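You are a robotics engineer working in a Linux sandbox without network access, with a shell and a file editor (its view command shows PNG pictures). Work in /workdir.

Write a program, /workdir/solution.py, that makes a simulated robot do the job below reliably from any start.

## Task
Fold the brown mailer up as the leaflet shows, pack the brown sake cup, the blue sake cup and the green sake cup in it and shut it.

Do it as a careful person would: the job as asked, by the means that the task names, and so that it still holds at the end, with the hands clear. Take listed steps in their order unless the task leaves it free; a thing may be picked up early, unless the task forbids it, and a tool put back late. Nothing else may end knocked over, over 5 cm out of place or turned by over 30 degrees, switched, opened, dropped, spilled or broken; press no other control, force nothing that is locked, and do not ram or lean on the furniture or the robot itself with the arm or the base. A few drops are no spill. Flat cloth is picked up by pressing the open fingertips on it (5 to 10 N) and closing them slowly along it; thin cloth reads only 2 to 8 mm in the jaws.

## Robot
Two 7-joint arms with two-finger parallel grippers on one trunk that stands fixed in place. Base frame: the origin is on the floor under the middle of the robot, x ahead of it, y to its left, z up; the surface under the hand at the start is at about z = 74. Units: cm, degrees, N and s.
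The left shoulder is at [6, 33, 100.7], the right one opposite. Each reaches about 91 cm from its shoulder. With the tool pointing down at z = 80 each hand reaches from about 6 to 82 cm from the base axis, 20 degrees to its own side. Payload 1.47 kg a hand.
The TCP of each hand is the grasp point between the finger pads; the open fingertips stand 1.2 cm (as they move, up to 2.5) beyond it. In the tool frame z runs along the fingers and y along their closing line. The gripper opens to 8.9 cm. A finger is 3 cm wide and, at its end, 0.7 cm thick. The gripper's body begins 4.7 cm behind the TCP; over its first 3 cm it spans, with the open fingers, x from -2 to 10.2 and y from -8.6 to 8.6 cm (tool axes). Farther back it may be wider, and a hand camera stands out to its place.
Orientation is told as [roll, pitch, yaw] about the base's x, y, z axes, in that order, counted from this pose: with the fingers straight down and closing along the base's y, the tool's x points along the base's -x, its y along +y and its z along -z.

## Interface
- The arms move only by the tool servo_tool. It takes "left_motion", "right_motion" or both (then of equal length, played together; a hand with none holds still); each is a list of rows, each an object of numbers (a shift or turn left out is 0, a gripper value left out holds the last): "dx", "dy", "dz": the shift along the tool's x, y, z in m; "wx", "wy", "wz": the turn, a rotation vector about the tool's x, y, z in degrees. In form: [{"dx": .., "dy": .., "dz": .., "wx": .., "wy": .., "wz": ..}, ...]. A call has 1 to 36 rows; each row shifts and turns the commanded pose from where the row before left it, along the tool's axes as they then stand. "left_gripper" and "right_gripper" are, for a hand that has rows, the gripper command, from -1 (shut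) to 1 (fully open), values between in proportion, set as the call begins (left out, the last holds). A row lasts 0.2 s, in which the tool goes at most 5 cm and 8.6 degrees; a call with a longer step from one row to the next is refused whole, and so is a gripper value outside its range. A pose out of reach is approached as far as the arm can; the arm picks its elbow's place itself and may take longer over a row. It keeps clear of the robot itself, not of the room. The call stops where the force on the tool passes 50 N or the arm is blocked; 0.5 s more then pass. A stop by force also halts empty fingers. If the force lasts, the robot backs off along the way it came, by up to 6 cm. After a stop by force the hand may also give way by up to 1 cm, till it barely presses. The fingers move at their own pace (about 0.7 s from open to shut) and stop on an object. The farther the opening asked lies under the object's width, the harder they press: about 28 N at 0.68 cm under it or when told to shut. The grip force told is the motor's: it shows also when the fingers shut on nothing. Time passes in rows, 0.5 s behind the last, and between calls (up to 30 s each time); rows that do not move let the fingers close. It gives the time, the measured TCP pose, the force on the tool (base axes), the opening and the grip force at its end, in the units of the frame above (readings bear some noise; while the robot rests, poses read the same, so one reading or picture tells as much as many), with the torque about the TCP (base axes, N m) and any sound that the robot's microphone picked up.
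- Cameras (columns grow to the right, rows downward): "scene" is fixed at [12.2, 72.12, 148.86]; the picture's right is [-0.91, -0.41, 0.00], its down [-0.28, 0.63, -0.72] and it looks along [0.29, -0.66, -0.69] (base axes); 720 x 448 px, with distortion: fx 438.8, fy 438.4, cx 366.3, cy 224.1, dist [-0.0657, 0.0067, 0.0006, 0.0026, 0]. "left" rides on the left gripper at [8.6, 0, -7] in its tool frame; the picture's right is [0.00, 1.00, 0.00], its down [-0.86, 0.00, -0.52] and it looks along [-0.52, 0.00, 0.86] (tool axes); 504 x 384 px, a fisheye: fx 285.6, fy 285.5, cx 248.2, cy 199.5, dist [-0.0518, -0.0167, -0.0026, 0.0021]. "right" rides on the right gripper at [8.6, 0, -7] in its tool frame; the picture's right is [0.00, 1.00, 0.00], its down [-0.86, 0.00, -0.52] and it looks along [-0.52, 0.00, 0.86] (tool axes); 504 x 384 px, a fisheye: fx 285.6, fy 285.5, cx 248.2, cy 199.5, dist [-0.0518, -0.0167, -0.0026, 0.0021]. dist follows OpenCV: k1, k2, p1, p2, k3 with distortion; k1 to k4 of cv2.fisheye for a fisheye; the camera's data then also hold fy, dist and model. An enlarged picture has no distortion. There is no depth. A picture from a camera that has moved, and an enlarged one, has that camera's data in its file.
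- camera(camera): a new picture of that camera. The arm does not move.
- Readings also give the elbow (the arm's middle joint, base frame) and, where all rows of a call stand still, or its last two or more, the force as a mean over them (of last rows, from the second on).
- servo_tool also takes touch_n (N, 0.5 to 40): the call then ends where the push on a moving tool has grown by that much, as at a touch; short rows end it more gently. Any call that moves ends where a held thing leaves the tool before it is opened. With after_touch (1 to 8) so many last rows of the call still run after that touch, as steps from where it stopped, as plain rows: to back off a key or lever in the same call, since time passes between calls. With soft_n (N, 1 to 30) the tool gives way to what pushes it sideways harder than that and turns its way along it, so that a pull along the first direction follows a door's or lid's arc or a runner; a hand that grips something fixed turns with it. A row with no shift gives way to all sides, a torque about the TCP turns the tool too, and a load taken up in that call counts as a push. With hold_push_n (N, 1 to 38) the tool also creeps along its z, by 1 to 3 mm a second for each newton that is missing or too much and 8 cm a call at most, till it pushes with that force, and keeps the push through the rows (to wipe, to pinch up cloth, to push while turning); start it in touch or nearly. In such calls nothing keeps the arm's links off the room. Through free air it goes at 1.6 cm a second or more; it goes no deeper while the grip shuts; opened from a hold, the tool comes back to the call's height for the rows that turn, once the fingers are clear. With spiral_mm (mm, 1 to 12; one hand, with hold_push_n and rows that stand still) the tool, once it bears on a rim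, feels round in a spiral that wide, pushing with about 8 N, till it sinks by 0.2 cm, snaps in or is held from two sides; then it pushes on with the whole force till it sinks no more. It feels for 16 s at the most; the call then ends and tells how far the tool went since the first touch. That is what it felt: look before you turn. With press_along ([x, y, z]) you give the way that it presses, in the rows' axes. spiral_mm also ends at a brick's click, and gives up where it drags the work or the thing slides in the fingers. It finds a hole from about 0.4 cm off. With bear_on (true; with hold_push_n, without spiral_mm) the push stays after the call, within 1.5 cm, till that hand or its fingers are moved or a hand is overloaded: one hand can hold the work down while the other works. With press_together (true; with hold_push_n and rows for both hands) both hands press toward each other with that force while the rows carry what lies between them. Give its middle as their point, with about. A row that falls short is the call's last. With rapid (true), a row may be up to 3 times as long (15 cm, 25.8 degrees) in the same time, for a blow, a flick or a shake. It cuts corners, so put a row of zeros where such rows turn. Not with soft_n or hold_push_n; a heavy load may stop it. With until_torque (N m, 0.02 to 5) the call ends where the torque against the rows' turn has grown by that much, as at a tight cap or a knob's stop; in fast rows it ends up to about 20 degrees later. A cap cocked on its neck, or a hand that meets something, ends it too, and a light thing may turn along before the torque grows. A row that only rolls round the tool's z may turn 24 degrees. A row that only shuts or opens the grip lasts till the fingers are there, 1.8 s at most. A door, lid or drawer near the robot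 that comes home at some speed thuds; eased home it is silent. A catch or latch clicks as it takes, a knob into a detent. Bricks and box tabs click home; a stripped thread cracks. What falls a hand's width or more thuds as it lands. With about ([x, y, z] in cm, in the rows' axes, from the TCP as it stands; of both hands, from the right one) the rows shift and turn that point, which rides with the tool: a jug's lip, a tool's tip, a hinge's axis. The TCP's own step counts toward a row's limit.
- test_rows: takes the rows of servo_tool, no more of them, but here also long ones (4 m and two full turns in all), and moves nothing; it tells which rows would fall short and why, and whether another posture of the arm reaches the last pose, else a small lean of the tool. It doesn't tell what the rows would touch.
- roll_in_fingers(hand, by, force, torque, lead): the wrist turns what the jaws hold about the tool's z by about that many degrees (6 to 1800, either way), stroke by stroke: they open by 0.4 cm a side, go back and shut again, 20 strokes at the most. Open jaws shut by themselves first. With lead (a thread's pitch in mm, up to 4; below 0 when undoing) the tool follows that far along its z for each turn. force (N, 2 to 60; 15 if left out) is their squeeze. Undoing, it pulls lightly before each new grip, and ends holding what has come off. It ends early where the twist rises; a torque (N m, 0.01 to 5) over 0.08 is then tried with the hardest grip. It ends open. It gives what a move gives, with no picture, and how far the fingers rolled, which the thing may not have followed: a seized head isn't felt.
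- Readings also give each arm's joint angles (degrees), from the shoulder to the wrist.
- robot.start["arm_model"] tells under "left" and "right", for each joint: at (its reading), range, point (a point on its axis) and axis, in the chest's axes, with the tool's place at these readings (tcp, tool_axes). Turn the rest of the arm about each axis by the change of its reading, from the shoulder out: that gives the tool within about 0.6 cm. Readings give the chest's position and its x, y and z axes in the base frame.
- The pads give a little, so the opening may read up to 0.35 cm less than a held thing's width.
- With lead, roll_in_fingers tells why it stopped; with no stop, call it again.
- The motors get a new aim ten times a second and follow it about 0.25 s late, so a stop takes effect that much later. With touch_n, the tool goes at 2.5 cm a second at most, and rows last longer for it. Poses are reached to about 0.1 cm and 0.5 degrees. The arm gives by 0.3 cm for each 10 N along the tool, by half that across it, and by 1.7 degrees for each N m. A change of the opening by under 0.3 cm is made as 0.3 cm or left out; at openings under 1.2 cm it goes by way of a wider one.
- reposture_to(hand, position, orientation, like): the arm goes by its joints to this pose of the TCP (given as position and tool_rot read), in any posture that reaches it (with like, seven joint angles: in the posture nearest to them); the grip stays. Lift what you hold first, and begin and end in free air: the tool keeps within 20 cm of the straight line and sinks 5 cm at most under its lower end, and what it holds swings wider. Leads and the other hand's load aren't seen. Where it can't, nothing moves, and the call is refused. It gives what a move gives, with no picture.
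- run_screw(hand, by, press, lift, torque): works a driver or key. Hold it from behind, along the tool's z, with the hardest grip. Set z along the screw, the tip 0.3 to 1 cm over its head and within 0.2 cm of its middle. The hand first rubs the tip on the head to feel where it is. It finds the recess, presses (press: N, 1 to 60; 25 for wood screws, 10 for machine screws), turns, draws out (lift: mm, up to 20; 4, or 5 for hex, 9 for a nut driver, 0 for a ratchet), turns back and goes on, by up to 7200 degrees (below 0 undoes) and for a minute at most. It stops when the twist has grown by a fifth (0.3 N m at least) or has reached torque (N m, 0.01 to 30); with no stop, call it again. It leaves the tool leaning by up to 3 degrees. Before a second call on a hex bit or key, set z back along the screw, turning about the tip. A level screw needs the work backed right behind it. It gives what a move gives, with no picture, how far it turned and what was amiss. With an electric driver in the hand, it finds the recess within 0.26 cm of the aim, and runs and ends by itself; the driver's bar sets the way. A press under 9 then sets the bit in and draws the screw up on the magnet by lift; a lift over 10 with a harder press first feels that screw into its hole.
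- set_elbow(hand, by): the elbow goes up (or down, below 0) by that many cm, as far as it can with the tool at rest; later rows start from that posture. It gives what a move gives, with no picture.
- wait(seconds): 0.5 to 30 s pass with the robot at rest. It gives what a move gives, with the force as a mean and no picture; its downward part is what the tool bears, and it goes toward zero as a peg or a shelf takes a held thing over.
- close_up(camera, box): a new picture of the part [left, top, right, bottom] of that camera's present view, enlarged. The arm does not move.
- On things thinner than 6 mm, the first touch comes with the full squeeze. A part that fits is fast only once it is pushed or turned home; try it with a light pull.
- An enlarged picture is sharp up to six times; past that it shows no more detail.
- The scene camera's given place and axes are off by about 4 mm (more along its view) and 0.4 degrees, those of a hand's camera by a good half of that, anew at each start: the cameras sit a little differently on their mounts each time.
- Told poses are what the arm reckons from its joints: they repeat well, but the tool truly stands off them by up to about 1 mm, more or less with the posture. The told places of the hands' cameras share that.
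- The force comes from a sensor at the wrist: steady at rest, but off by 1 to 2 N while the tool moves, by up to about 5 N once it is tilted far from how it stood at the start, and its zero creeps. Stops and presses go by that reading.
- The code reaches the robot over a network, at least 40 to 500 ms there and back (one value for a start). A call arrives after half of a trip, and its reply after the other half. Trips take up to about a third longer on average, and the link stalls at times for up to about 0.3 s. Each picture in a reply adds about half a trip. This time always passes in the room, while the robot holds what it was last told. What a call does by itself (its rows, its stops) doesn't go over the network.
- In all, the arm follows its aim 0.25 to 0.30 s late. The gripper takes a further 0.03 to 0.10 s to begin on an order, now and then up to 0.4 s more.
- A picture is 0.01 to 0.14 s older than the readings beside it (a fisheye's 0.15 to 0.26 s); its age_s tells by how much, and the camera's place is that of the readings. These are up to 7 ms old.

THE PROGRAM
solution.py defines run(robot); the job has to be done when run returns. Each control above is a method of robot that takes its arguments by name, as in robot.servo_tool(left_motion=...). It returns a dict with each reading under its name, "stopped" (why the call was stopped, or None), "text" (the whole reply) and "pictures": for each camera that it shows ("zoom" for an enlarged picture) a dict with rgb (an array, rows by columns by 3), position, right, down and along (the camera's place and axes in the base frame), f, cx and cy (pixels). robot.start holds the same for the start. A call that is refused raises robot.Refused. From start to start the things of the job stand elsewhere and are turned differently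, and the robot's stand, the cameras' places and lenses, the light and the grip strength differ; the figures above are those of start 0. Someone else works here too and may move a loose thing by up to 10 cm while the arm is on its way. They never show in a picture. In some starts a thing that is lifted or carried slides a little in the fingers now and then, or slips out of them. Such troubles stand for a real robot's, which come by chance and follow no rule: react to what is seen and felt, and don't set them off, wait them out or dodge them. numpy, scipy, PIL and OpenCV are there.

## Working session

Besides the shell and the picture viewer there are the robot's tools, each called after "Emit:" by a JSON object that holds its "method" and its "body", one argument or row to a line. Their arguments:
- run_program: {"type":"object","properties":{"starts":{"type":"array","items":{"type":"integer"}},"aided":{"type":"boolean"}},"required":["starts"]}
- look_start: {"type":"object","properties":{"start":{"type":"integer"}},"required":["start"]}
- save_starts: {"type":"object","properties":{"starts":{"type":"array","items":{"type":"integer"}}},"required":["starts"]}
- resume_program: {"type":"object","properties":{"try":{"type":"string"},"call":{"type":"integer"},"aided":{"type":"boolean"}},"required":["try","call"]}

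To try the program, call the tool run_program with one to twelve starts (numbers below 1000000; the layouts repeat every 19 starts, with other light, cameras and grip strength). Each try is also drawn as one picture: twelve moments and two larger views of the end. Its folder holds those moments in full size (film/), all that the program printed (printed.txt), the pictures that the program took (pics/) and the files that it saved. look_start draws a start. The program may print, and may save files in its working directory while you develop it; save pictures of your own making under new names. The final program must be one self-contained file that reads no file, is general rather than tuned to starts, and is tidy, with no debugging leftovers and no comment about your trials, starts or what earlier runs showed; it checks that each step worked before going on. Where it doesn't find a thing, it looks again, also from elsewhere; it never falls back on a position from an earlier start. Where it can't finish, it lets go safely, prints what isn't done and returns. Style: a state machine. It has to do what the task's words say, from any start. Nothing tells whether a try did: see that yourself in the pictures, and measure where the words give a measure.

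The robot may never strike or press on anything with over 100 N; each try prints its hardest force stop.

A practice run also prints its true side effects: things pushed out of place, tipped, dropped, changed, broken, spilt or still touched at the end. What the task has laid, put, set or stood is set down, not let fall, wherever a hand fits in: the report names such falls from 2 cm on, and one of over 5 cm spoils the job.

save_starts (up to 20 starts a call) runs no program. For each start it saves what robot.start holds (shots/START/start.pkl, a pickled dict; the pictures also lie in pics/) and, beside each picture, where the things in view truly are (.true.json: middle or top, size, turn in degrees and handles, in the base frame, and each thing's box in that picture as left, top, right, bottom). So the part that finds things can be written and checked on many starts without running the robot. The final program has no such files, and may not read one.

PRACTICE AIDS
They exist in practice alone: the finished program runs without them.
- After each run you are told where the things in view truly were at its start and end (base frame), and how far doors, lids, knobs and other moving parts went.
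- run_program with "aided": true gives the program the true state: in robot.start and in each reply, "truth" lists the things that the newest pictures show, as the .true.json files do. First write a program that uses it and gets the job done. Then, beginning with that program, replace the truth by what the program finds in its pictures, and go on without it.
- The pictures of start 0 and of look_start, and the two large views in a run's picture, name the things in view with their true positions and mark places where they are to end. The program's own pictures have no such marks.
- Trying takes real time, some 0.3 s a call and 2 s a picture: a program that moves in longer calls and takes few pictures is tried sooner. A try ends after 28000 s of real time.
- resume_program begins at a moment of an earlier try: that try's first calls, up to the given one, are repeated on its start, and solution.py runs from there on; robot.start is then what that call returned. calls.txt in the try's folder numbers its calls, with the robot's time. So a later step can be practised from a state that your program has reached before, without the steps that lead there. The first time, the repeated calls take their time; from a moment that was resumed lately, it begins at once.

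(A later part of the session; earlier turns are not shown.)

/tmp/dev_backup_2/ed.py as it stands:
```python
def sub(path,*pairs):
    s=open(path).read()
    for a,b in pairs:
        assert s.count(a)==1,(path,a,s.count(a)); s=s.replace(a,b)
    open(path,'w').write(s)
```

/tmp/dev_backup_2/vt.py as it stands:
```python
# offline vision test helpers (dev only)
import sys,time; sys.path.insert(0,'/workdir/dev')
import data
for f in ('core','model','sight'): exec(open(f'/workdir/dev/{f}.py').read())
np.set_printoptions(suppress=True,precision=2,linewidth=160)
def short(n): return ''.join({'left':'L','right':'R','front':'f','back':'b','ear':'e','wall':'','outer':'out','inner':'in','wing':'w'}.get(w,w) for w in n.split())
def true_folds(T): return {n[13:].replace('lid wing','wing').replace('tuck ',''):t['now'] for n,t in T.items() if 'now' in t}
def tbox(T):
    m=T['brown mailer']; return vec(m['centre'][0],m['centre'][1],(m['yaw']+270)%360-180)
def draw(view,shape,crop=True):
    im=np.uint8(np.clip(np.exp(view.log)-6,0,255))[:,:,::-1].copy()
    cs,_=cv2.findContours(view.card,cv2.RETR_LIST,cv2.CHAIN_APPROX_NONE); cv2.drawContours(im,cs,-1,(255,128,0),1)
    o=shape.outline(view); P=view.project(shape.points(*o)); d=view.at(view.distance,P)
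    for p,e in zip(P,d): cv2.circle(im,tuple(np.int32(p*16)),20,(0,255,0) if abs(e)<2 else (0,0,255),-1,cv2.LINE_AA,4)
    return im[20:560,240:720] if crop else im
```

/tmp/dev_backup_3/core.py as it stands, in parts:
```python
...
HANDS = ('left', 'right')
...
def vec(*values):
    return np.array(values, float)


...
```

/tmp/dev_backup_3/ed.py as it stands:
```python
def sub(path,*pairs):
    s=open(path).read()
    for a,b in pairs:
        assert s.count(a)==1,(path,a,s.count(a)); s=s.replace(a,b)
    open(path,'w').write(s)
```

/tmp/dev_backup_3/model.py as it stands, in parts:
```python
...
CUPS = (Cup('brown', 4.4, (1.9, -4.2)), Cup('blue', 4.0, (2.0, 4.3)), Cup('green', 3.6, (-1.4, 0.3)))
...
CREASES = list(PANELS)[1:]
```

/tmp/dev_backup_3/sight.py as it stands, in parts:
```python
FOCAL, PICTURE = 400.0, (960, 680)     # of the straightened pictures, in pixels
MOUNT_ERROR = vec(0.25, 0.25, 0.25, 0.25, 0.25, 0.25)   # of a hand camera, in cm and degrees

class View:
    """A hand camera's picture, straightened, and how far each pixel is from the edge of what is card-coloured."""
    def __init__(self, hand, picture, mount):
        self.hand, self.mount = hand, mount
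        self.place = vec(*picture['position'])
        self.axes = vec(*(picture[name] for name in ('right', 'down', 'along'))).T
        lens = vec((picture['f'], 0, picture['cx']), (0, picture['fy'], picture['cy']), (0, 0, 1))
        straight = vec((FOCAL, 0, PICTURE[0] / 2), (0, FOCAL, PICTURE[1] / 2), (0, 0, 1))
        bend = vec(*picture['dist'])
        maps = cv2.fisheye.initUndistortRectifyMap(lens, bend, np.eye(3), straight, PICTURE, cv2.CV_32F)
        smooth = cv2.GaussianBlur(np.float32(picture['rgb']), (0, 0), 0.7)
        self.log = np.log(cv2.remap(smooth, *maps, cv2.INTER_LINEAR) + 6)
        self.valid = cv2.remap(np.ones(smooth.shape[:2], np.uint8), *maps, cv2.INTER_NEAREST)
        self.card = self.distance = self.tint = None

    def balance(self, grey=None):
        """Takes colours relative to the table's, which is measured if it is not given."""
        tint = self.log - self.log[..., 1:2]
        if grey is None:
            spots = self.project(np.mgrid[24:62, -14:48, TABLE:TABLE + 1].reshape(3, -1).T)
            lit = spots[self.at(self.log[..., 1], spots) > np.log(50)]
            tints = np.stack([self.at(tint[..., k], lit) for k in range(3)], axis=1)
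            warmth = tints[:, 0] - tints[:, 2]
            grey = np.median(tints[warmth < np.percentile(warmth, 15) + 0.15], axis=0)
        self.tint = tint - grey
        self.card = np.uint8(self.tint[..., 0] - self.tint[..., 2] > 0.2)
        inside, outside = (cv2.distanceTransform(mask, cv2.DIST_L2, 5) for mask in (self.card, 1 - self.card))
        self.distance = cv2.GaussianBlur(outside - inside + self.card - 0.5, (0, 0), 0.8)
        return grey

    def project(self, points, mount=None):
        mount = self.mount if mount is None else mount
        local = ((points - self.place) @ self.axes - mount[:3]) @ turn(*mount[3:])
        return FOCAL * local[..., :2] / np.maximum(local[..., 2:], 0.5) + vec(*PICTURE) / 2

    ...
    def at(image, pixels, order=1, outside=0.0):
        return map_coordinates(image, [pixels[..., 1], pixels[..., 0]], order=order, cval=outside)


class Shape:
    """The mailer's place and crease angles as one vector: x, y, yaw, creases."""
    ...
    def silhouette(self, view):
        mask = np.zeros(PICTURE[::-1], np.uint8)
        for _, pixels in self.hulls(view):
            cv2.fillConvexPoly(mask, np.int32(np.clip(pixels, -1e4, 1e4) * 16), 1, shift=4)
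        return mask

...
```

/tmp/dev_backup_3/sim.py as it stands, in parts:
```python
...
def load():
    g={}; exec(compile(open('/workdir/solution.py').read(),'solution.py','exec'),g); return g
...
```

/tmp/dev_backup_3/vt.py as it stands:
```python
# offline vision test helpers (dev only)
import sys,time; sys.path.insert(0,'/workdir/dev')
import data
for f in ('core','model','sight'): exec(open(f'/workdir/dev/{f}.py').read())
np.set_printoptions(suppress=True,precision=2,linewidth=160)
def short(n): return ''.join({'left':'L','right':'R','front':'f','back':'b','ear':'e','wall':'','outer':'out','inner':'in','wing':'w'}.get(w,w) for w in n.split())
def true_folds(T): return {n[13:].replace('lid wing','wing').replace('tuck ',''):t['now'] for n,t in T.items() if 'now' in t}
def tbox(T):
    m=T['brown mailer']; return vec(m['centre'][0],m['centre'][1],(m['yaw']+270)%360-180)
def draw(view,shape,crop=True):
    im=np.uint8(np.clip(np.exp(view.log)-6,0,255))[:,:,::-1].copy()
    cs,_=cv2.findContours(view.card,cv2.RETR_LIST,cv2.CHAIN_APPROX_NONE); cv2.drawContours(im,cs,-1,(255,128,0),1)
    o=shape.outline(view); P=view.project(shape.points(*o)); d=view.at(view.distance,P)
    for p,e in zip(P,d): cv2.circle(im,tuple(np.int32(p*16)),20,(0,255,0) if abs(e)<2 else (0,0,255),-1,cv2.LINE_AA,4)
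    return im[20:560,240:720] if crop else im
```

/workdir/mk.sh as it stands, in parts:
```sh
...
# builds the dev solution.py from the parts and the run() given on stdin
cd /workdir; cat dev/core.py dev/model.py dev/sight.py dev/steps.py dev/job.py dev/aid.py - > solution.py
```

View /workdir/tmp/m6012.png

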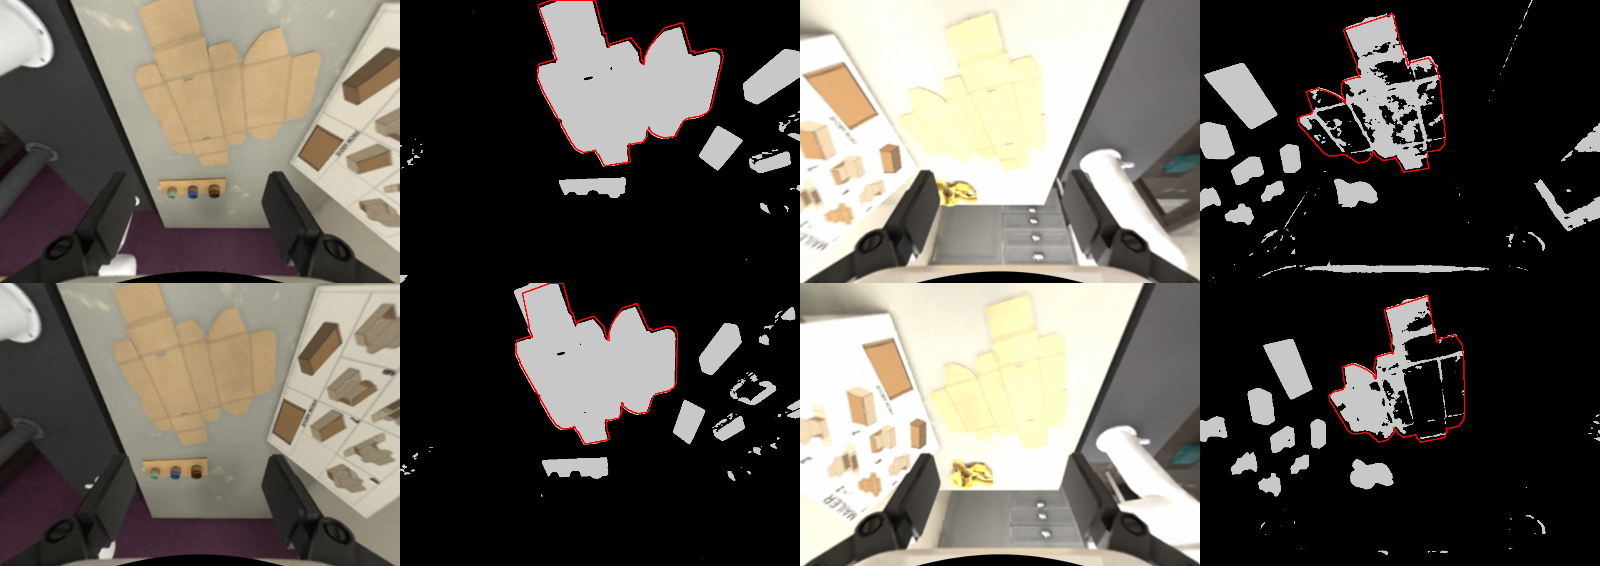

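Emit:
{"method": "save_starts", "body": {
  "starts": [200,201,202,203,204,205,206,207,208,209,210,211,212,213,214,215,216,217,218,219]
}}

```text
shots/200: start.pkl, pics/000_scene.true.json, pics/000_right.true.json, pics/000_left.true.json
shots/201: start.pkl, pics/000_scene.true.json, pics/000_right.true.json, pics/000_left.true.json
shots/202: start.pkl, pics/000_scene.true.json, pics/000_right.true.json, pics/000_left.true.json
shots/203: start.pkl, pics/000_scene.true.json, pics/000_right.true.json, pics/000_left.true.json
shots/204: start.pkl, pics/000_scene.true.json, pics/000_right.true.json, pics/000_left.true.json
shots/205: start.pkl, pics/000_scene.true.json, pics/000_right.true.json, pics/000_left.true.json
shots/206: start.pkl, pics/000_scene.true.json, pics/000_right.true.json, pics/000_left.true.json
shots/207: start.pkl, pics/000_scene.true.json, pics/000_right.true.json, pics/000_left.true.json
shots/208: start.pkl, pics/000_scene.true.json, pics/000_right.true.json, pics/000_left.true.json
shots/209: start.pkl, pics/000_scene.true.json, pics/000_right.true.json, pics/000_left.true.json
shots/210: start.pkl, pics/000_scene.true.json, pics/000_right.true.json, pics/000_left.true.json
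shots/211: start.pkl, pics/000_scene.true.json, pics/000_right.true.json, pics/000_left.true.json
shots/212: start.pkl, pics/000_scene.true.json, pics/000_right.true.json, pics/000_left.true.json
shots/213: start.pkl, pics/000_scene.true.json, pics/000_right.true.json, pics/000_left.true.json
shots/214: start.pkl, pics/000_scene.true.json, pics/000_right.true.json, pics/000_left.true.json
shots/215: start.pkl, pics/000_scene.true.json, pics/000_right.true.json, pics/000_left.true.json
shots/216: start.pkl, pics/000_scene.true.json, pics/000_right.true.json, pics/000_left.true.json
shots/217: start.pkl, pics/000_scene.true.json, pics/000_right.true.json, pics/000_left.true.json
shots/218: start.pkl, pics/000_scene.true.json, pics/000_right.true.json, pics/000_left.true.json
shots/219: start.pkl, pics/000_scene.true.json, pics/000_right.true.json, pics/000_left.true.json
```

Emit:
{"method": "save_starts", "body": {
  "starts": [220,221,222,223,224,225,226,227,228,229,230,231,232,233,234,235,236,237,238,239]
}}

```text
shots/220: start.pkl, pics/000_scene.true.json, pics/000_right.true.json, pics/000_left.true.json
shots/221: start.pkl, pics/000_scene.true.json, pics/000_right.true.json, pics/000_left.true.json
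shots/222: start.pkl, pics/000_scene.true.json, pics/000_right.true.json, pics/000_left.true.json
shots/223: start.pkl, pics/000_scene.true.json, pics/000_right.true.json, pics/000_left.true.json
shots/224: start.pkl, pics/000_scene.true.json, pics/000_right.true.json, pics/000_left.true.json
shots/225: start.pkl, pics/000_scene.true.json, pics/000_right.true.json, pics/000_left.true.json
shots/226: start.pkl, pics/000_scene.true.json, pics/000_right.true.json, pics/000_left.true.json
shots/227: start.pkl, pics/000_scene.true.json, pics/000_right.true.json, pics/000_left.true.json
shots/228: start.pkl, pics/000_scene.true.json, pics/000_right.true.json, pics/000_left.true.json
shots/229: start.pkl, pics/000_scene.true.json, pics/000_right.true.json, pics/000_left.true.json
shots/230: start.pkl, pics/000_scene.true.json, pics/000_right.true.json, pics/000_left.true.json
shots/231: start.pkl, pics/000_scene.true.json, pics/000_right.true.json, pics/000_left.true.json
shots/232: start.pkl, pics/000_scene.true.json, pics/000_right.true.json, pics/000_left.true.json
shots/233: start.pkl, pics/000_scene.true.json, pics/000_right.true.json, pics/000_left.true.json
shots/234: start.pkl, pics/000_scene.true.json, pics/000_right.true.json, pics/000_left.true.json
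shots/235: start.pkl, pics/000_scene.true.json, pics/000_right.true.json, pics/000_left.true.json
shots/236: start.pkl, pics/000_scene.true.json, pics/000_right.true.json, pics/000_left.true.json
shots/237: start.pkl, pics/000_scene.true.json, pics/000_right.true.json, pics/000_left.true.json
shots/238: start.pkl, pics/000_scene.true.json, pics/000_right.true.json, pics/000_left.true.json
shots/239: start.pkl, pics/000_scene.true.json, pics/000_right.true.json, pics/000_left.true.json
```

```bash
cd /workdir; cat > tmp/expo.py <<'E'
import sys,glob,os,json; sys.path.insert(0,'/workdir/dev'); import data,types
exec(''.join(open(f'/workdir/dev/{n}.py').read() for n in ('core','model','sight')))
np.set_printoptions(precision=0,suppress=True)
def boxof(d):
    for j in glob.glob(d+'/pics/000_*.true.json'):
        T=json.load(open(j)); T=T if isinstance(T,list) else T.get('things',T)
        for t in T:
            if t['name']=='brown mailer': return t['centre'][0],t['centre'][1],(t['yaw']+270)%360-180
rows=[]
for d in sorted(glob.glob('shots/*'),key=lambda d:int(d.split('/')[1])):
    b=boxof(d)
    if not b: continue
    s=Shape([*b,*[0]*len(CREASES)])
    for h in HANDS:
        v=View(h,data.cam(d+'/pics/000_%s.json'%h),np.zeros(6)); m=s.silhouette(v); rgb=np.exp(v.log)-6
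        i=cv2.erode(m&v.valid,np.ones((15,15),np.uint8))>0; o=(cv2.dilate(m,np.ones((61,61),np.uint8))-cv2.dilate(m,np.ones((21,21),np.uint8)))&v.valid>0
        lit=rgb.sum(2)>150
        if (i&lit).sum()>2000: rows.append((np.median(rgb[i&lit],0),np.median(rgb[o&lit],0),d[6:],h))
rows.sort(key=lambda r:r[0][2]); print(len(rows))
for r in rows[:5]+rows[len(rows)//2:len(rows)//2+1]+rows[-14:]: print(*r)
E
python3 tmp/expo.py; python3 - <<'E'
import cv2,numpy as np,glob
np.set_printoptions(precision=0,suppress=True)
for f in sorted(glob.glob('/workdir/runs/055_start6012/pics/*right.png')):
    im=cv2.imread(f)[:,:,::-1]; print(f[-13:],im[60:260,150:350].reshape(-1,3).mean(0),im[130,260],im[60,120], (im[...,0]>=254).mean().round(2))
print(open('/workdir/runs/055_start6012/pics/012_right.json').read()[:600])
E
```

```text
117
[139. 117.  82.] [119. 118. 102.] 233 left
[146. 122.  86.] [128. 124. 110.] 210 left
[169. 137.  93.] [145. 137. 115.] 215 left
[167. 133.  94.] [141. 130. 112.] 216 left
[162. 134.  94.] [138. 134. 116.] 218 left
[221. 173. 117.] [155. 143. 121.] 204 left
[251. 198. 141.] [200. 183. 158.] 210 right
[233. 191. 141.] [194. 184. 165.] 221 right
[232. 195. 142.] [157. 151. 134.] 207 right
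[225. 188. 142.] [186. 180. 166.] 200 left
[225. 192. 143.] [190. 188. 169.] 9 right
[247. 199. 144.] [204. 191. 165.] 4 right
[220. 197. 145.] [136. 130. 108.] 228 right
[240. 194. 146.] [200. 186. 169.] 212 right
[235. 197. 147.] [190. 185. 167.] 12 right
[254. 207. 150.] [216. 199. 177.] 205 right
[231. 203. 156.] [196. 187. 168.] 229 right
[254. 230. 170.] [198. 183. 158.] 213 left
[245. 225. 172.] [174. 160. 138.] 213 right
[254. 239. 179.] [166. 158. 139.] 239 right
000_right.png [244. 238. 215.] [251 246 222] [241 235 212] 0.27
012_right.png [253. 253. 219.] [252 253 200] [253 253 247] 0.45
023_right.png [254. 252. 211.] [255 255 205] [253 247 226] 0.42
034_right.png [246. 245. 218.] [255 255 202] [255 255 248] 0.41
{"position": [40.03, -12.19, 109.8], "right": [-1.0, -0.0018, -0.0018], "down": [-0.0025, 0.7076, 0.7066], "along": [-0.0, 0.7066, -0.7076], "f": 285.6, "cx": 248.2, "cy": 199.5, "fy": 285.5, "dist": [-0.0518, -0.0167, -0.0026, 0.0021], "model": "fisheye", "age_s": 0.226}
```

```bash
cd /workdir && cat > tmp/expo2.py <<'E'
import sys,glob,os,json; sys.path.insert(0,'/workdir/dev'); import data,types
exec(''.join(open(f'/workdir/dev/{n}.py').read() for n in ('core','model','sight')))
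np.set_printoptions(precision=0,suppress=True)
pts=np.array([(x,y,74.) for x in (24,26,28) for y in (-10,-8,-6)]+[(60,-8,74.),(62,-10,74),(58,-10,74)])
for d in sys.argv[1:]:
    for h in HANDS:
        out=[]
        for j in sorted(glob.glob(d+'/pics/*_%s.json'%h),key=lambda j:int(os.path.basename(j).split('_')[0]))[:14]:
            v=View(h,data.cam(j),np.zeros(6)); rgb=np.exp(v.log)-6; p=v.project(np.mgrid[24:62,-14:48,74:75].reshape(3,-1).T)
            b=v.at(rgb[...,2],p); out.append('%d'%np.percentile(b[b>30],70))
        print(d[5:],h[0],' '.join(out))
E
python3 tmp/expo2.py runs/055_start* runs/040_start1001 runs/052_start* runs/039*
```

```text
055_start10049 l 148 146 138 135 135 139 139 140 139 146 145 138 136 145
055_start10049 r 134 148 144 147 137 139 150 146 142 155 146 155 158 145
055_start5004 l 120 138 135 136 122 124 113 125 128 110 124 135 139 141
055_start5004 r 142 149 153 130 135 149 121 130 138 151 141 140 162 164
055_start6012 l 129 148 133 139
055_start6012 r 246 249 237 249
055_start7020 l 137 131 147 144 139 143 144 124 145 137 149 148 150 137
055_start7020 r 132 139 142 136 147 138 125 146 150 138 135 144 154 148
055_start8029 l 138 127 134 125 131
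055_start8029 r 114 126 142 134 131
055_start9037 l 127 126 145 125 124 133 132 136 126 134 146 133 128 143
055_start9037 r 182 172 159 196 177 187 174 193 165 191 191 179 172 200
040_start1001 l 135 128 126 123 123 131 135 132 132 128 140 130 128 143
040_start1001 r 144 153 140 151 159 148 151 149 154 148 161 164 157 146
052_start2017 l 151 141 160 151 142 138 154 150 144 152 159 160 154 153
052_start2017 r 147 138 141 138 126 137 135 136 145 126 136 139 149 132
052_start3042 l 131 133 136 137 139 136 135 132 139 143 134 135 131 148
052_start3042 r 155 158 156 143 155 155 155 162 163 157 155 166 158 176
039_start105 l 127 112 122 117 109 120 120 118 121 122 121 124 128 119
039_start105 r 140 142 154 133 133 144 141 147 143 138 137 138 140 132
039_start110 l 123 125 137 124 139 140 147 134 136 138 130 137 131 149
039_start110 r 137 142 133 131 132 134 135 129 130 134 127 137 135 138
039_start113 l 90 95 90 99 94 98 100 102 92 90 96 98 99 94
039_start113 r 108 110 111 110 114 109 111 117 120 106 118 108 110 103
```

```bash
cd /workdir && cat > tmp/expo3.py <<'E'
import glob,cv2,numpy as np
np.set_printoptions(precision=0,suppress=True,linewidth=220)
for c in ('scene','left','right'):
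    R=[]
    for f in glob.glob('shots/*/pics/000_%s.png'%c)+list({f.split('start')[1]:f for f in glob.glob('runs/0[345]*/pics/000_%s.png'%c) if int(f.split('start')[1].split('/')[0])>20}.values()):
        im=cv2.imread(f)[:,:,::-1].astype(float); x=im[200:330,130:330] if c=='scene' else im[20:220,120:380]
        R.append((np.percentile(x[...,1],70),f.split('/')[1]))
    R.sort(); print(c,len(R),np.array([r[0] for r in R]),R[0][1],[r[1] for r in R[-4:]])
E
python3 tmp/expo3.py; ls runs/*/looks.pkl; cat dev/replay.py; cat tmp/t3.py | head -30
```

```text
scene 75 [ 64.  67.  71.  71.  94. 102. 103. 120. 123. 124. 126. 130. 131. 131. 131. 132. 132. 132. 136. 136. 136. 137. 138. 138. 139. 139. 139. 139. 140. 141. 141. 141. 143. 145. 145. 146. 147. 148. 148. 148. 148. 151. 151.
 152. 152. 152. 153. 153. 153. 153. 154. 154. 156. 158. 158. 159. 160. 160. 162. 163. 164. 164. 167. 170. 172. 172. 172. 173. 178. 178. 179. 181. 196. 200. 214.] 7 ['12', '228', '055_start5004', '15']
left 75 [116. 118. 124. 130. 135. 135. 136. 140. 140. 140. 141. 142. 142. 146. 146. 147. 148. 148. 149. 150. 150. 150. 150. 151. 152. 152. 154. 155. 156. 156. 156. 156. 157. 158. 158. 159. 159. 159. 159. 160. 161. 162. 163.
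 163. 164. 165. 165. 166. 169. 170. 170. 170. 172. 172. 172. 173. 174. 175. 175. 175. 176. 176. 176. 177. 177. 179. 179. 179. 183. 189. 192. 199. 200. 203. 233.] 039_start113 ['239', '228', '041_start2017', '213']
right 75 [106. 114. 117. 125. 125. 130. 131. 132. 132. 133. 134. 136. 138. 138. 140. 142. 142. 143. 144. 144. 145. 146. 146. 146. 146. 147. 147. 148. 148. 148. 148. 149. 149. 149. 149. 149. 149. 150. 151. 151. 151. 152. 152.
 152. 152. 153. 153. 153. 154. 154. 155. 158. 159. 159. 160. 160. 160. 161. 162. 163. 164. 164. 168. 168. 169. 173. 173. 177. 179. 179. 179. 181. 183. 204. 250.] 14 ['9', '4', '055_start9037', '055_start6012']
runs/035_start1/looks.pkl
runs/035_start22/looks.pkl
runs/035_start52/looks.pkl
runs/035_start73/looks.pkl
runs/036_start52/looks.pkl
runs/037_start52/looks.pkl
runs/038_start73/looks.pkl
runs/039_start105/looks.pkl
runs/039_start110/looks.pkl
runs/039_start113/looks.pkl
runs/041_start2017/looks.pkl
runs/041_start3042/looks.pkl
runs/051_start3042/looks.pkl
runs/051_start4100/looks.pkl
runs/052_start2017/looks.pkl
runs/052_start3042/looks.pkl
# re-runs the recognition on a run's saved surveys (dev only): python3 dev/replay.py runs/xxx
exec(open('/workdir/dev/vt.py').read())
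for f in ('steps','job'): exec(open(f'/workdir/dev/{f}.py').read())
J=Job.__new__(Job); USUAL={s.name:s.usual for s in J.plan()}
def views(l,pics):
    V=[View(h,p,l['mounts'][h]) for h,p in pics]; [v.balance(l['greys'][v.hand]) for v in V]; return V
def replay(d):
    L=data.looks(d); s=Shape([*L[0]['box'],*L[0]['folds'].values()]); shown={}
    for i,l in enumerate(L[1:],1):
        low=l['folds']['lid']>60 and '038' in d; V=views(l,l['all'][-4:-2] if low else l['all'][-2:]); T={t['name']:t for t in l['truth']}; F=true_folds(T)
        slid=np.abs(s.values[:3]-l['box']).max()>2.2; U={} if slid else USUAL[l['state']]
        s=recognise(Shape([*l['box'],*s.values[3:]]),U,V)
        N={k:v for k,v in s.folds.items() if abs(v-shown.get(k,0))>6}; shown.update(N)
        print(i,'q%.2f'%s.fit,' '.join('%s=%.0f'%(short(k),v)+('(%.0f)'%F[k] if k in F else '') for k,v in N.items()),end=' | ')
    print(); return L,s
if __name__=='__main__' and len(sys.argv)>1:
    for d in sys.argv[1:]: replay(d)
exec(open('/workdir/dev/vt.py').read())
import glob
def calib(d):
    L=data.looks(d); l=L[0]
    V=[View(h,l['pics'][h],np.zeros(6)) for h in HANDS]+[View(h,data.cam(d+f'/pics/000_{h}.json'),np.zeros(6)) for h in HANDS]; g=[v.balance() for v in V]
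    s=search(Shape([35,17,0]+[0]*len(CREASES)),V); return refine(s,V,True)[1]
EXP={'front wall':{'front wall':84},'flap17':{'flap':30},'back wall':{'back wall':79,'lid':3},'flap66':{'flap':78},'lid':{'lid':91,'back wall':90,'flap':90}}
for h in HANDS:
    EXP[h+' front ear']={h+' front ear':82,h+' back ear':82}; EXP[h+' outer wall35']={h+' outer wall':51}; EXP[h+' wing']={h+' wing':95}
    EXP[h+' outer wall83']={h+' outer wall':90,h+' wall top':94,h+' inner wall':85,h+' front ear':90,h+' back ear':90,'front wall':88,'back wall':88}
def expect(goal):
    if not isinstance(goal,dict) or not goal: return {}
    k,v=next(iter(goal.items())); return EXP.get(k) or EXP[k+str(v)]
```

```bash
cd /workdir && python3 - <<'E'
import cv2,numpy as np
F=['shots/213/pics/000_left.png','shots/213/pics/000_right.png','shots/213/pics/000_scene.png','shots/239/pics/000_right.png','shots/239/pics/000_left.png','runs/055_start6012/pics/000_right.png','runs/055_start6012/pics/000_scene.png','shots/7/pics/000_scene.png']
I=[cv2.resize(cv2.imread(f),(360,270)) for f in F]
cv2.imwrite('tmp/bright.png',np.vstack([np.hstack(I[:4]),np.hstack(I[4:])]))
E
```

```text
(no output)
```

View /workdir/tmp/bright.png

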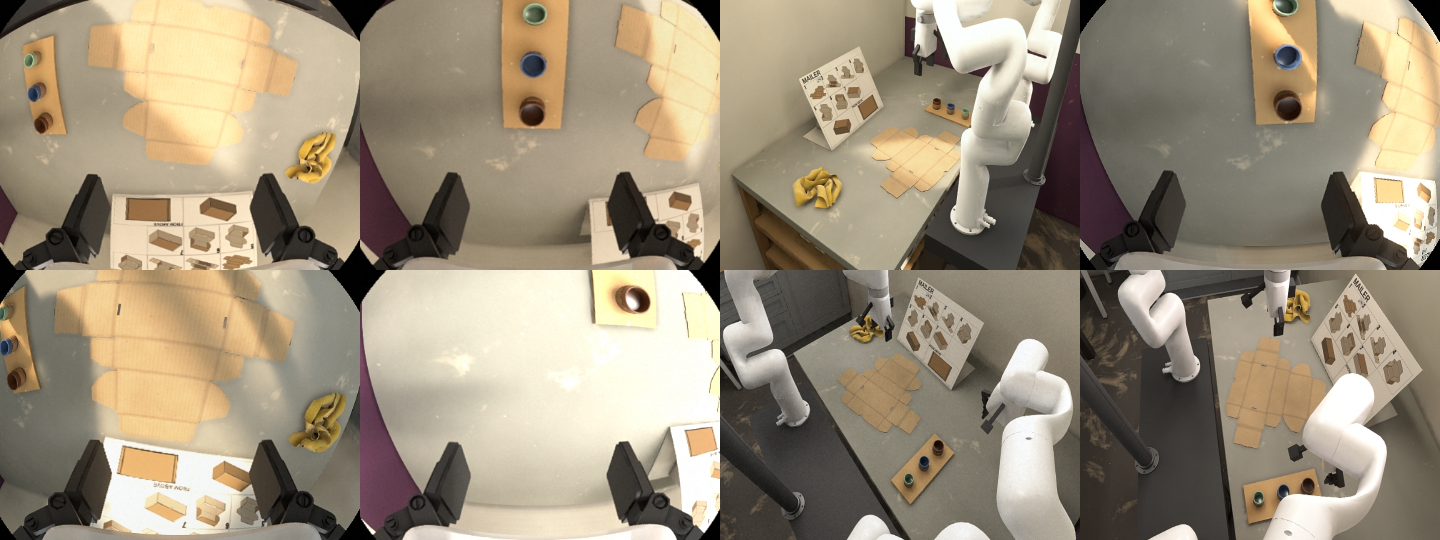

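Emit:
{"method": "save_starts", "body": {
  "starts": [240,241,242,243,244,245,246,247,248,249,250,251,252,253,254,255,256,257,258,259]
}}

```text
shots/240: start.pkl, pics/000_scene.true.json, pics/000_right.true.json, pics/000_left.true.json
shots/241: start.pkl, pics/000_scene.true.json, pics/000_right.true.json, pics/000_left.true.json
shots/242: start.pkl, pics/000_scene.true.json, pics/000_right.true.json, pics/000_left.true.json
shots/243: start.pkl, pics/000_scene.true.json, pics/000_right.true.json, pics/000_left.true.json
shots/244: start.pkl, pics/000_scene.true.json, pics/000_right.true.json, pics/000_left.true.json
shots/245: start.pkl, pics/000_scene.true.json, pics/000_right.true.json, pics/000_left.true.json
shots/246: start.pkl, pics/000_scene.true.json, pics/000_right.true.json, pics/000_left.true.json
shots/247: start.pkl, pics/000_scene.true.json, pics/000_right.true.json, pics/000_left.true.json
shots/248: start.pkl, pics/000_scene.true.json, pics/000_right.true.json, pics/000_left.true.json
shots/249: start.pkl, pics/000_scene.true.json, pics/000_right.true.json, pics/000_left.true.json
shots/250: start.pkl, pics/000_scene.true.json, pics/000_right.true.json, pics/000_left.true.json
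shots/251: start.pkl, pics/000_scene.true.json, pics/000_right.true.json, pics/000_left.true.json
shots/252: start.pkl, pics/000_scene.true.json, pics/000_right.true.json, pics/000_left.true.json
shots/253: start.pkl, pics/000_scene.true.json, pics/000_right.true.json, pics/000_left.true.json
shots/254: start.pkl, pics/000_scene.true.json, pics/000_right.true.json, pics/000_left.true.json
shots/255: start.pkl, pics/000_scene.true.json, pics/000_right.true.json, pics/000_left.true.json
shots/256: start.pkl, pics/000_scene.true.json, pics/000_right.true.json, pics/000_left.true.json
shots/257: start.pkl, pics/000_scene.true.json, pics/000_right.true.json, pics/000_left.true.json
shots/258: start.pkl, pics/000_scene.true.json, pics/000_right.true.json, pics/000_left.true.json
shots/259: start.pkl, pics/000_scene.true.json, pics/000_right.true.json, pics/000_left.true.json
```

Emit:
{"method": "save_starts", "body": {
  "starts": [260,261,262,263,264,265,266,267,268,269,270,271,272,273,274,275,276,277,278,279]
}}

```text
shots/260: start.pkl, pics/000_scene.true.json, pics/000_right.true.json, pics/000_left.true.json
shots/261: start.pkl, pics/000_scene.true.json, pics/000_right.true.json, pics/000_left.true.json
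shots/262: start.pkl, pics/000_scene.true.json, pics/000_right.true.json, pics/000_left.true.json
shots/263: start.pkl, pics/000_scene.true.json, pics/000_right.true.json, pics/000_left.true.json
shots/264: start.pkl, pics/000_scene.true.json, pics/000_right.true.json, pics/000_left.true.json
shots/265: start.pkl, pics/000_scene.true.json, pics/000_right.true.json, pics/000_left.true.json
shots/266: start.pkl, pics/000_scene.true.json, pics/000_right.true.json, pics/000_left.true.json
shots/267: start.pkl, pics/000_scene.true.json, pics/000_right.true.json, pics/000_left.true.json
shots/268: start.pkl, pics/000_scene.true.json, pics/000_right.true.json, pics/000_left.true.json
shots/269: start.pkl, pics/000_scene.true.json, pics/000_right.true.json, pics/000_left.true.json
shots/270: start.pkl, pics/000_scene.true.json, pics/000_right.true.json, pics/000_left.true.json
shots/271: start.pkl, pics/000_scene.true.json, pics/000_right.true.json, pics/000_left.true.json
shots/272: start.pkl, pics/000_scene.true.json, pics/000_right.true.json, pics/000_left.true.json
shots/273: start.pkl, pics/000_scene.true.json, pics/000_right.true.json, pics/000_left.true.json
shots/274: start.pkl, pics/000_scene.true.json, pics/000_right.true.json, pics/000_left.true.json
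shots/275: start.pkl, pics/000_scene.true.json, pics/000_right.true.json, pics/000_left.true.json
shots/276: start.pkl, pics/000_scene.true.json, pics/000_right.true.json, pics/000_left.true.json
shots/277: start.pkl, pics/000_scene.true.json, pics/000_right.true.json, pics/000_left.true.json
shots/278: start.pkl, pics/000_scene.true.json, pics/000_right.true.json, pics/000_left.true.json
shots/279: start.pkl, pics/000_scene.true.json, pics/000_right.true.json, pics/000_left.true.json
```

Emit:
{"method": "save_starts", "body": {
  "starts": [280,281,282,283,284,285,286,287,288,289,290,291,292,293,294,295,296,297,298,6012]
}}

```text
shots/280: start.pkl, pics/000_scene.true.json, pics/000_right.true.json, pics/000_left.true.json
shots/281: start.pkl, pics/000_scene.true.json, pics/000_right.true.json, pics/000_left.true.json
shots/282: start.pkl, pics/000_scene.true.json, pics/000_right.true.json, pics/000_left.true.json
shots/283: start.pkl, pics/000_scene.true.json, pics/000_right.true.json, pics/000_left.true.json
shots/284: start.pkl, pics/000_scene.true.json, pics/000_right.true.json, pics/000_left.true.json
shots/285: start.pkl, pics/000_scene.true.json, pics/000_right.true.json, pics/000_left.true.json
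shots/286: start.pkl, pics/000_scene.true.json, pics/000_right.true.json, pics/000_left.true.json
shots/287: start.pkl, pics/000_scene.true.json, pics/000_right.true.json, pics/000_left.true.json
shots/288: start.pkl, pics/000_scene.true.json, pics/000_right.true.json, pics/000_left.true.json
shots/289: start.pkl, pics/000_scene.true.json, pics/000_right.true.json, pics/000_left.true.json
shots/290: start.pkl, pics/000_scene.true.json, pics/000_right.true.json, pics/000_left.true.json
shots/291: start.pkl, pics/000_scene.true.json, pics/000_right.true.json, pics/000_left.true.json
shots/292: start.pkl, pics/000_scene.true.json, pics/000_right.true.json, pics/000_left.true.json
shots/293: start.pkl, pics/000_scene.true.json, pics/000_right.true.json, pics/000_left.true.json
shots/294: start.pkl, pics/000_scene.true.json, pics/000_right.true.json, pics/000_left.true.json
shots/295: start.pkl, pics/000_scene.true.json, pics/000_right.true.json, pics/000_left.true.json
shots/296: start.pkl, pics/000_scene.true.json, pics/000_right.true.json, pics/000_left.true.json
shots/297: start.pkl, pics/000_scene.true.json, pics/000_right.true.json, pics/000_left.true.json
shots/298: start.pkl, pics/000_scene.true.json, pics/000_right.true.json, pics/000_left.true.json
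shots/6012: start.pkl, pics/000_scene.true.json, pics/000_right.true.json, pics/000_left.true.json
```

```bash
cd /workdir; cat > tmp/maskq.py <<'E'
import sys,glob,os,json; sys.path.insert(0,'/workdir/dev'); import data,types
exec(''.join(open(f'/workdir/dev/{n}.py').read() for n in ('core','model','sight')))
np.set_printoptions(precision=2,suppress=True,linewidth=200)
def truth(d):
    out={}
    for j in glob.glob(d+'/pics/000_*.true.json'):
        T=json.load(open(j)); T=T if isinstance(T,list) else T.get('things',T)
        for t in T:
            if t['name']=='brown mailer': out['box']=t['centre'][0],t['centre'][1],(t['yaw']+270)%360-180
            if 'cup' in t['name']:
                for c in CUPS:
                    if abs(sorted(t['size'])[1]-c.width)<.15: out[c]=vec(*t['centre'])
    return out
SHOTS=sorted(glob.glob('/workdir/shots/*'),key=lambda d:int(d.split('/')[-1]))
def regions(v,b):
    m=Shape([*b,*[0]*len(CREASES)]).silhouette(v); k=lambda n:np.ones((n,n),np.uint8)
    lit=cv2.erode(np.uint8(np.exp(v.log).max(2)>75),k(9))&v.valid
    return (cv2.erode(m,k(15))&lit)>0,((cv2.dilate(m,k(51))-cv2.dilate(m,k(17)))&lit)>0
if __name__=='__main__':
    rows=[]
    for d in SHOTS:
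        b=truth(d).get('box')
        for h in HANDS if b else ():
            v=View(h,data.cam(d+'/pics/000_%s.json'%h),np.zeros(6)); g=v.balance(); i,o=regions(v,b); w=v.tint[...,0]-v.tint[...,2]
            if i.sum()>2000: rows.append((1-v.card[i].mean(),v.card[o].mean(),d.split('/')[-1],h[0],np.percentile(w[i],[5,50]),np.percentile(w[o],[50,90]),g[[0,2]],np.median(np.exp(v.log[i])-6,0).astype(int)))
    rows.sort(key=lambda r:-r[0]-r[1]); print(len(rows))
    for r in rows[:16]+rows[60:61]: print('miss %.2f false %.2f'%r[:2],*r[2:])
E
python3 tmp/maskq.py
```

```text
236
miss 1.00 false 0.00 6012 r [0.14 0.16] [0.01 0.04] [-0.   -0.04] [254 254 208]
miss 0.66 false 0.00 213 r [0.05 0.11] [-0.    0.01] [ 0.08 -0.15] [244 225 172]
miss 0.61 false 0.00 213 l [0.09 0.16] [-0.    0.01] [ 0.07 -0.15] [254 229 170]
miss 0.54 false 0.00 228 r [0.11 0.18] [-0.01  0.01] [ 0.05 -0.18] [219 196 144]
miss 0.36 false 0.01 239 r [0.16 0.22] [0.01 0.11] [ 0.03 -0.1 ] [254 238 178]
miss 0.09 false 0.00 238 r [0.14 0.34] [-0.01  0.  ] [ 0.07 -0.09] [193 154 114]
miss 0.05 false 0.00 268 r [0.2  0.32] [-0.    0.01] [ 0.09 -0.16] [218 172 121]
miss 0.05 false 0.00 264 l [0.2  0.34] [0.   0.01] [ 0.06 -0.15] [207 168 117]
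miss 0.00 false 0.03 11 l [0.32 0.34] [-0.    0.03] [ 0.08 -0.15] [183 145 101]
miss 0.01 false 0.03 281 r [0.31 0.34] [-0.    0.01] [ 0.06 -0.15] [175 140  97]
miss 0.02 false 0.01 205 r [0.23 0.31] [-0.    0.01] [ 0.08 -0.12] [254 206 150]
miss 0.02 false 0.01 246 r [0.25 0.33] [-0.01  0.02] [ 0.02 -0.09] [163 137 102]
miss 0.00 false 0.03 277 r [0.26 0.32] [-0.01  0.  ] [ 0.07 -0.15] [251 202 143]
miss 0.00 false 0.02 201 l [0.32 0.34] [0.   0.02] [ 0.08 -0.14] [217 171 120]
miss 0.00 false 0.02 239 l [0.3  0.38] [0.02 0.11] [ 0.02 -0.11] [227 185 130]
miss 0.00 false 0.02 296 l [0.32 0.34] [0.   0.02] [ 0.04 -0.13] [179 148 104]
miss 0.00 false 0.00 289 l [0.31 0.33] [-0.  0.] [ 0.06 -0.13] [197 159 114]
```

```bash
cd /workdir && cat > tmp/wv.py <<'E'
exec(open('/workdir/tmp/maskq.py').read().split("if __name__")[0])
rows=[]
for n,h in ((213,'left'),(228,'right'),(238,'right'),(264,'left'),(239,'right')):
    v=View(h,data.cam('shots/%d/pics/000_%s.json'%(n,h)),np.zeros(6)); v.balance(); w=v.tint[...,0]-v.tint[...,2]
    im=np.uint8(np.clip(np.exp(v.log)-6,0,255))[:,:,::-1]; c=cv2.applyColorMap(np.uint8(np.clip((w+.1)/.5*255,0,255)),cv2.COLORMAP_TURBO)
    rows.append(np.vstack([cv2.resize(x,(320,227),interpolation=cv2.INTER_AREA) for x in (im,c)]))
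cv2.imwrite('tmp/warm.png',np.hstack(rows))
E
python3 tmp/wv.py
```

```text
(no output)
```

View /workdir/tmp/warm.png

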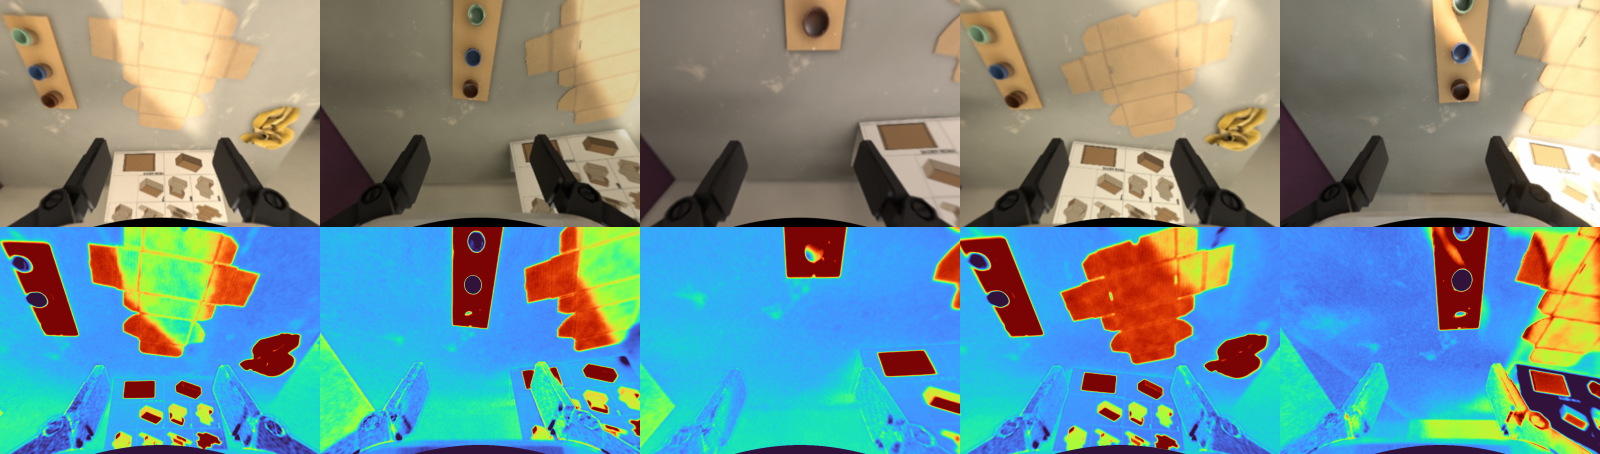

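```bash
cd /workdir && cat > tmp/sc.py <<'E'
exec(open('/workdir/tmp/maskq.py').read().split("if __name__")[0])
tiles=[]
C=[('shots/%d'%n,'000_'+h,h,n) for n,h in ((213,'left'),(228,'left'),(228,'right'),(239,'right'),(239,'left'),(268,'right'),(204,'left'))]+[('runs/055_start6012','012_right','right',6012)]
for d,f,h,n in C:
    v=View(h,data.cam(d+'/pics/%s.json'%f),np.zeros(6)); g=v.balance(); i,o=regions(v,truth('shots/%d'%n)['box'])
    col=[]
    for k,sgn in ((2,-1),(0,1)):
        im=np.full((200,200,3),255,np.uint8)
        for m,c in ((i,(0,0,255)),(o,(255,0,0))):
            x=np.clip((np.exp(v.log[m][:,2])-6-55),0,199).astype(int); y=np.clip(150-sgn*v.tint[m][:,k]*500,0,199).astype(int)
            H=np.zeros((200,200)); np.add.at(H,(y,x),1); im[H>2]=c
        for t in (0,.1,.2): im[int(150-t*500),::4]=0
        im[:,0]=0; im[-1]=0
        cv2.putText(im,'%d%s %s'%(n,h[0],'-B/G' if k else 'R/G'),(3,12),0,.4,(0,0,0)); col.append(im)
    tiles.append(np.vstack(col))
cv2.imwrite('tmp/sc.png',np.hstack(tiles))
E
python3 tmp/sc.py
```

```text
(no output)
```

View /workdir/tmp/sc.png

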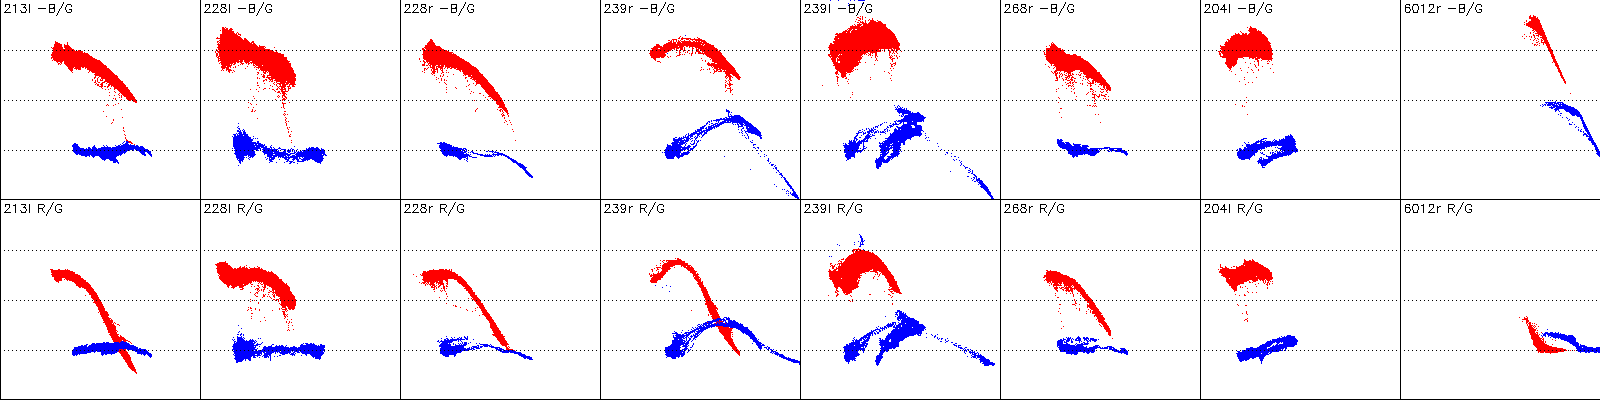

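```bash
cd /workdir && cp dev/sight.py tmp/sight_055.py && python3 - <<'E'
import sys; sys.path.insert(0,'dev')
from ed import sub
sub('dev/sight.py',
("""MOUNT_ERROR =""","""GREY = (0.06, 0.0, -0.13)              # the table's usual tint, as logarithms of the colours over green
MOUNT_ERROR ="""),
("""        self.log = np.log(cv2.remap(smooth, *maps, cv2.INTER_LINEAR) + 6)
""","""        self.rgb = cv2.remap(smooth, *maps, cv2.INTER_LINEAR)
"""),
('''        """Takes colours relative to the table's, which is measured if it is not given."""
        tint = self.log - self.log[..., 1:2]
''','''        """Takes colours relative to the table's, which is measured if it is not given.
        Card is redder and yellower than the table; in glaring light only some of the yellow is left."""
        tint = np.log((self.rgb + 6) / (self.rgb[..., 1:2] + 6))
'''),
("""            lit = spots[self.at(self.log[..., 1], spots) > np.log(50)]
            tints = np.stack([self.at(tint[..., k], lit) for k in range(3)], axis=1)
""","""            lit = spots[(self.at(self.rgb[..., 1], spots) > 44) & (self.at(self.rgb[..., 0], spots) < 248)]
            tints = np.vstack([np.stack([self.at(tint[..., k], lit) for k in range(3)], axis=1), [GREY] * 50])
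"""),
("""        self.card = np.uint8(self.tint[..., 0] - self.tint[..., 2] > 0.2)
""","""        red, yellow = self.tint[..., 0], -self.tint[..., 2]
        bright, glaring = self.rgb[..., 0] > 0.75 * np.percentile(self.rgb[..., 0], 99), self.rgb[..., 1] > 248
        self.card = np.uint8((red + yellow > 0.2) | bright & (yellow > 0.09) | glaring & (yellow > 0.04))
"""))
E
sed -i 's/np.exp(v.log).max(2)>75/v.rgb.max(2)>69/; s/np.exp(v.log\[i\])-6/v.rgb[i]/' tmp/maskq.py; python3 tmp/maskq.py | head -12; cat dev/vt.py
```

```text
236
miss 0.25 false 0.00 213 r [0.05 0.11] [-0.    0.01] [ 0.08 -0.15] [244 225 172]
miss 0.08 false 0.00 238 r [0.14 0.33] [-0.01 -0.  ] [ 0.07 -0.09] [193 154 114]
miss 0.04 false 0.00 228 r [0.11 0.18] [-0.01  0.01] [ 0.05 -0.17] [219 196 144]
miss 0.00 false 0.03 11 l [0.32 0.34] [0.   0.03] [ 0.08 -0.14] [183 145 101]
miss 0.01 false 0.03 281 r [0.31 0.34] [-0.    0.02] [ 0.06 -0.15] [175 140  97]
miss 0.02 false 0.01 246 r [0.25 0.33] [-0.01  0.02] [ 0.02 -0.09] [163 137 102]
miss 0.00 false 0.03 277 r [0.27 0.32] [-0.  0.] [ 0.07 -0.15] [251 202 143]
miss 0.00 false 0.02 201 l [0.32 0.35] [0.   0.02] [ 0.08 -0.14] [217 171 120]
miss 0.00 false 0.02 239 l [0.3  0.38] [0.01 0.11] [ 0.02 -0.11] [227 185 130]
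miss 0.00 false 0.02 296 l [0.32 0.34] [0.   0.02] [ 0.04 -0.13] [179 148 104]
miss 0.00 false 0.02 258 l [0.32 0.34] [0.   0.02] [ 0.03 -0.06] [173 143 109]
# offline vision test helpers (dev only)
import sys,time; sys.path.insert(0,'/workdir/dev')
import data
for f in ('core','model','sight'): exec(open(f'/workdir/dev/{f}.py').read())
np.set_printoptions(suppress=True,precision=2,linewidth=160)
def short(n): return ''.join({'left':'L','right':'R','front':'f','back':'b','ear':'e','wall':'','outer':'out','inner':'in','wing':'w'}.get(w,w) for w in n.split())
def true_folds(T): return {n[13:].replace('lid wing','wing').replace('tuck ',''):t['now'] for n,t in T.items() if 'now' in t}
def tbox(T):
    m=T['brown mailer']; return vec(m['centre'][0],m['centre'][1],(m['yaw']+270)%360-180)
def draw(view,shape,crop=True):
    im=np.uint8(np.clip(np.exp(view.log)-6,0,255))[:,:,::-1].copy()
    cs,_=cv2.findContours(view.card,cv2.RETR_LIST,cv2.CHAIN_APPROX_NONE); cv2.drawContours(im,cs,-1,(255,128,0),1)
    o=shape.outline(view); P=view.project(shape.points(*o)); d=view.at(view.distance,P)
    for p,e in zip(P,d): cv2.circle(im,tuple(np.int32(p*16)),20,(0,255,0) if abs(e)<2 else (0,0,255),-1,cv2.LINE_AA,4)
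    return im[20:560,240:720] if crop else im
```

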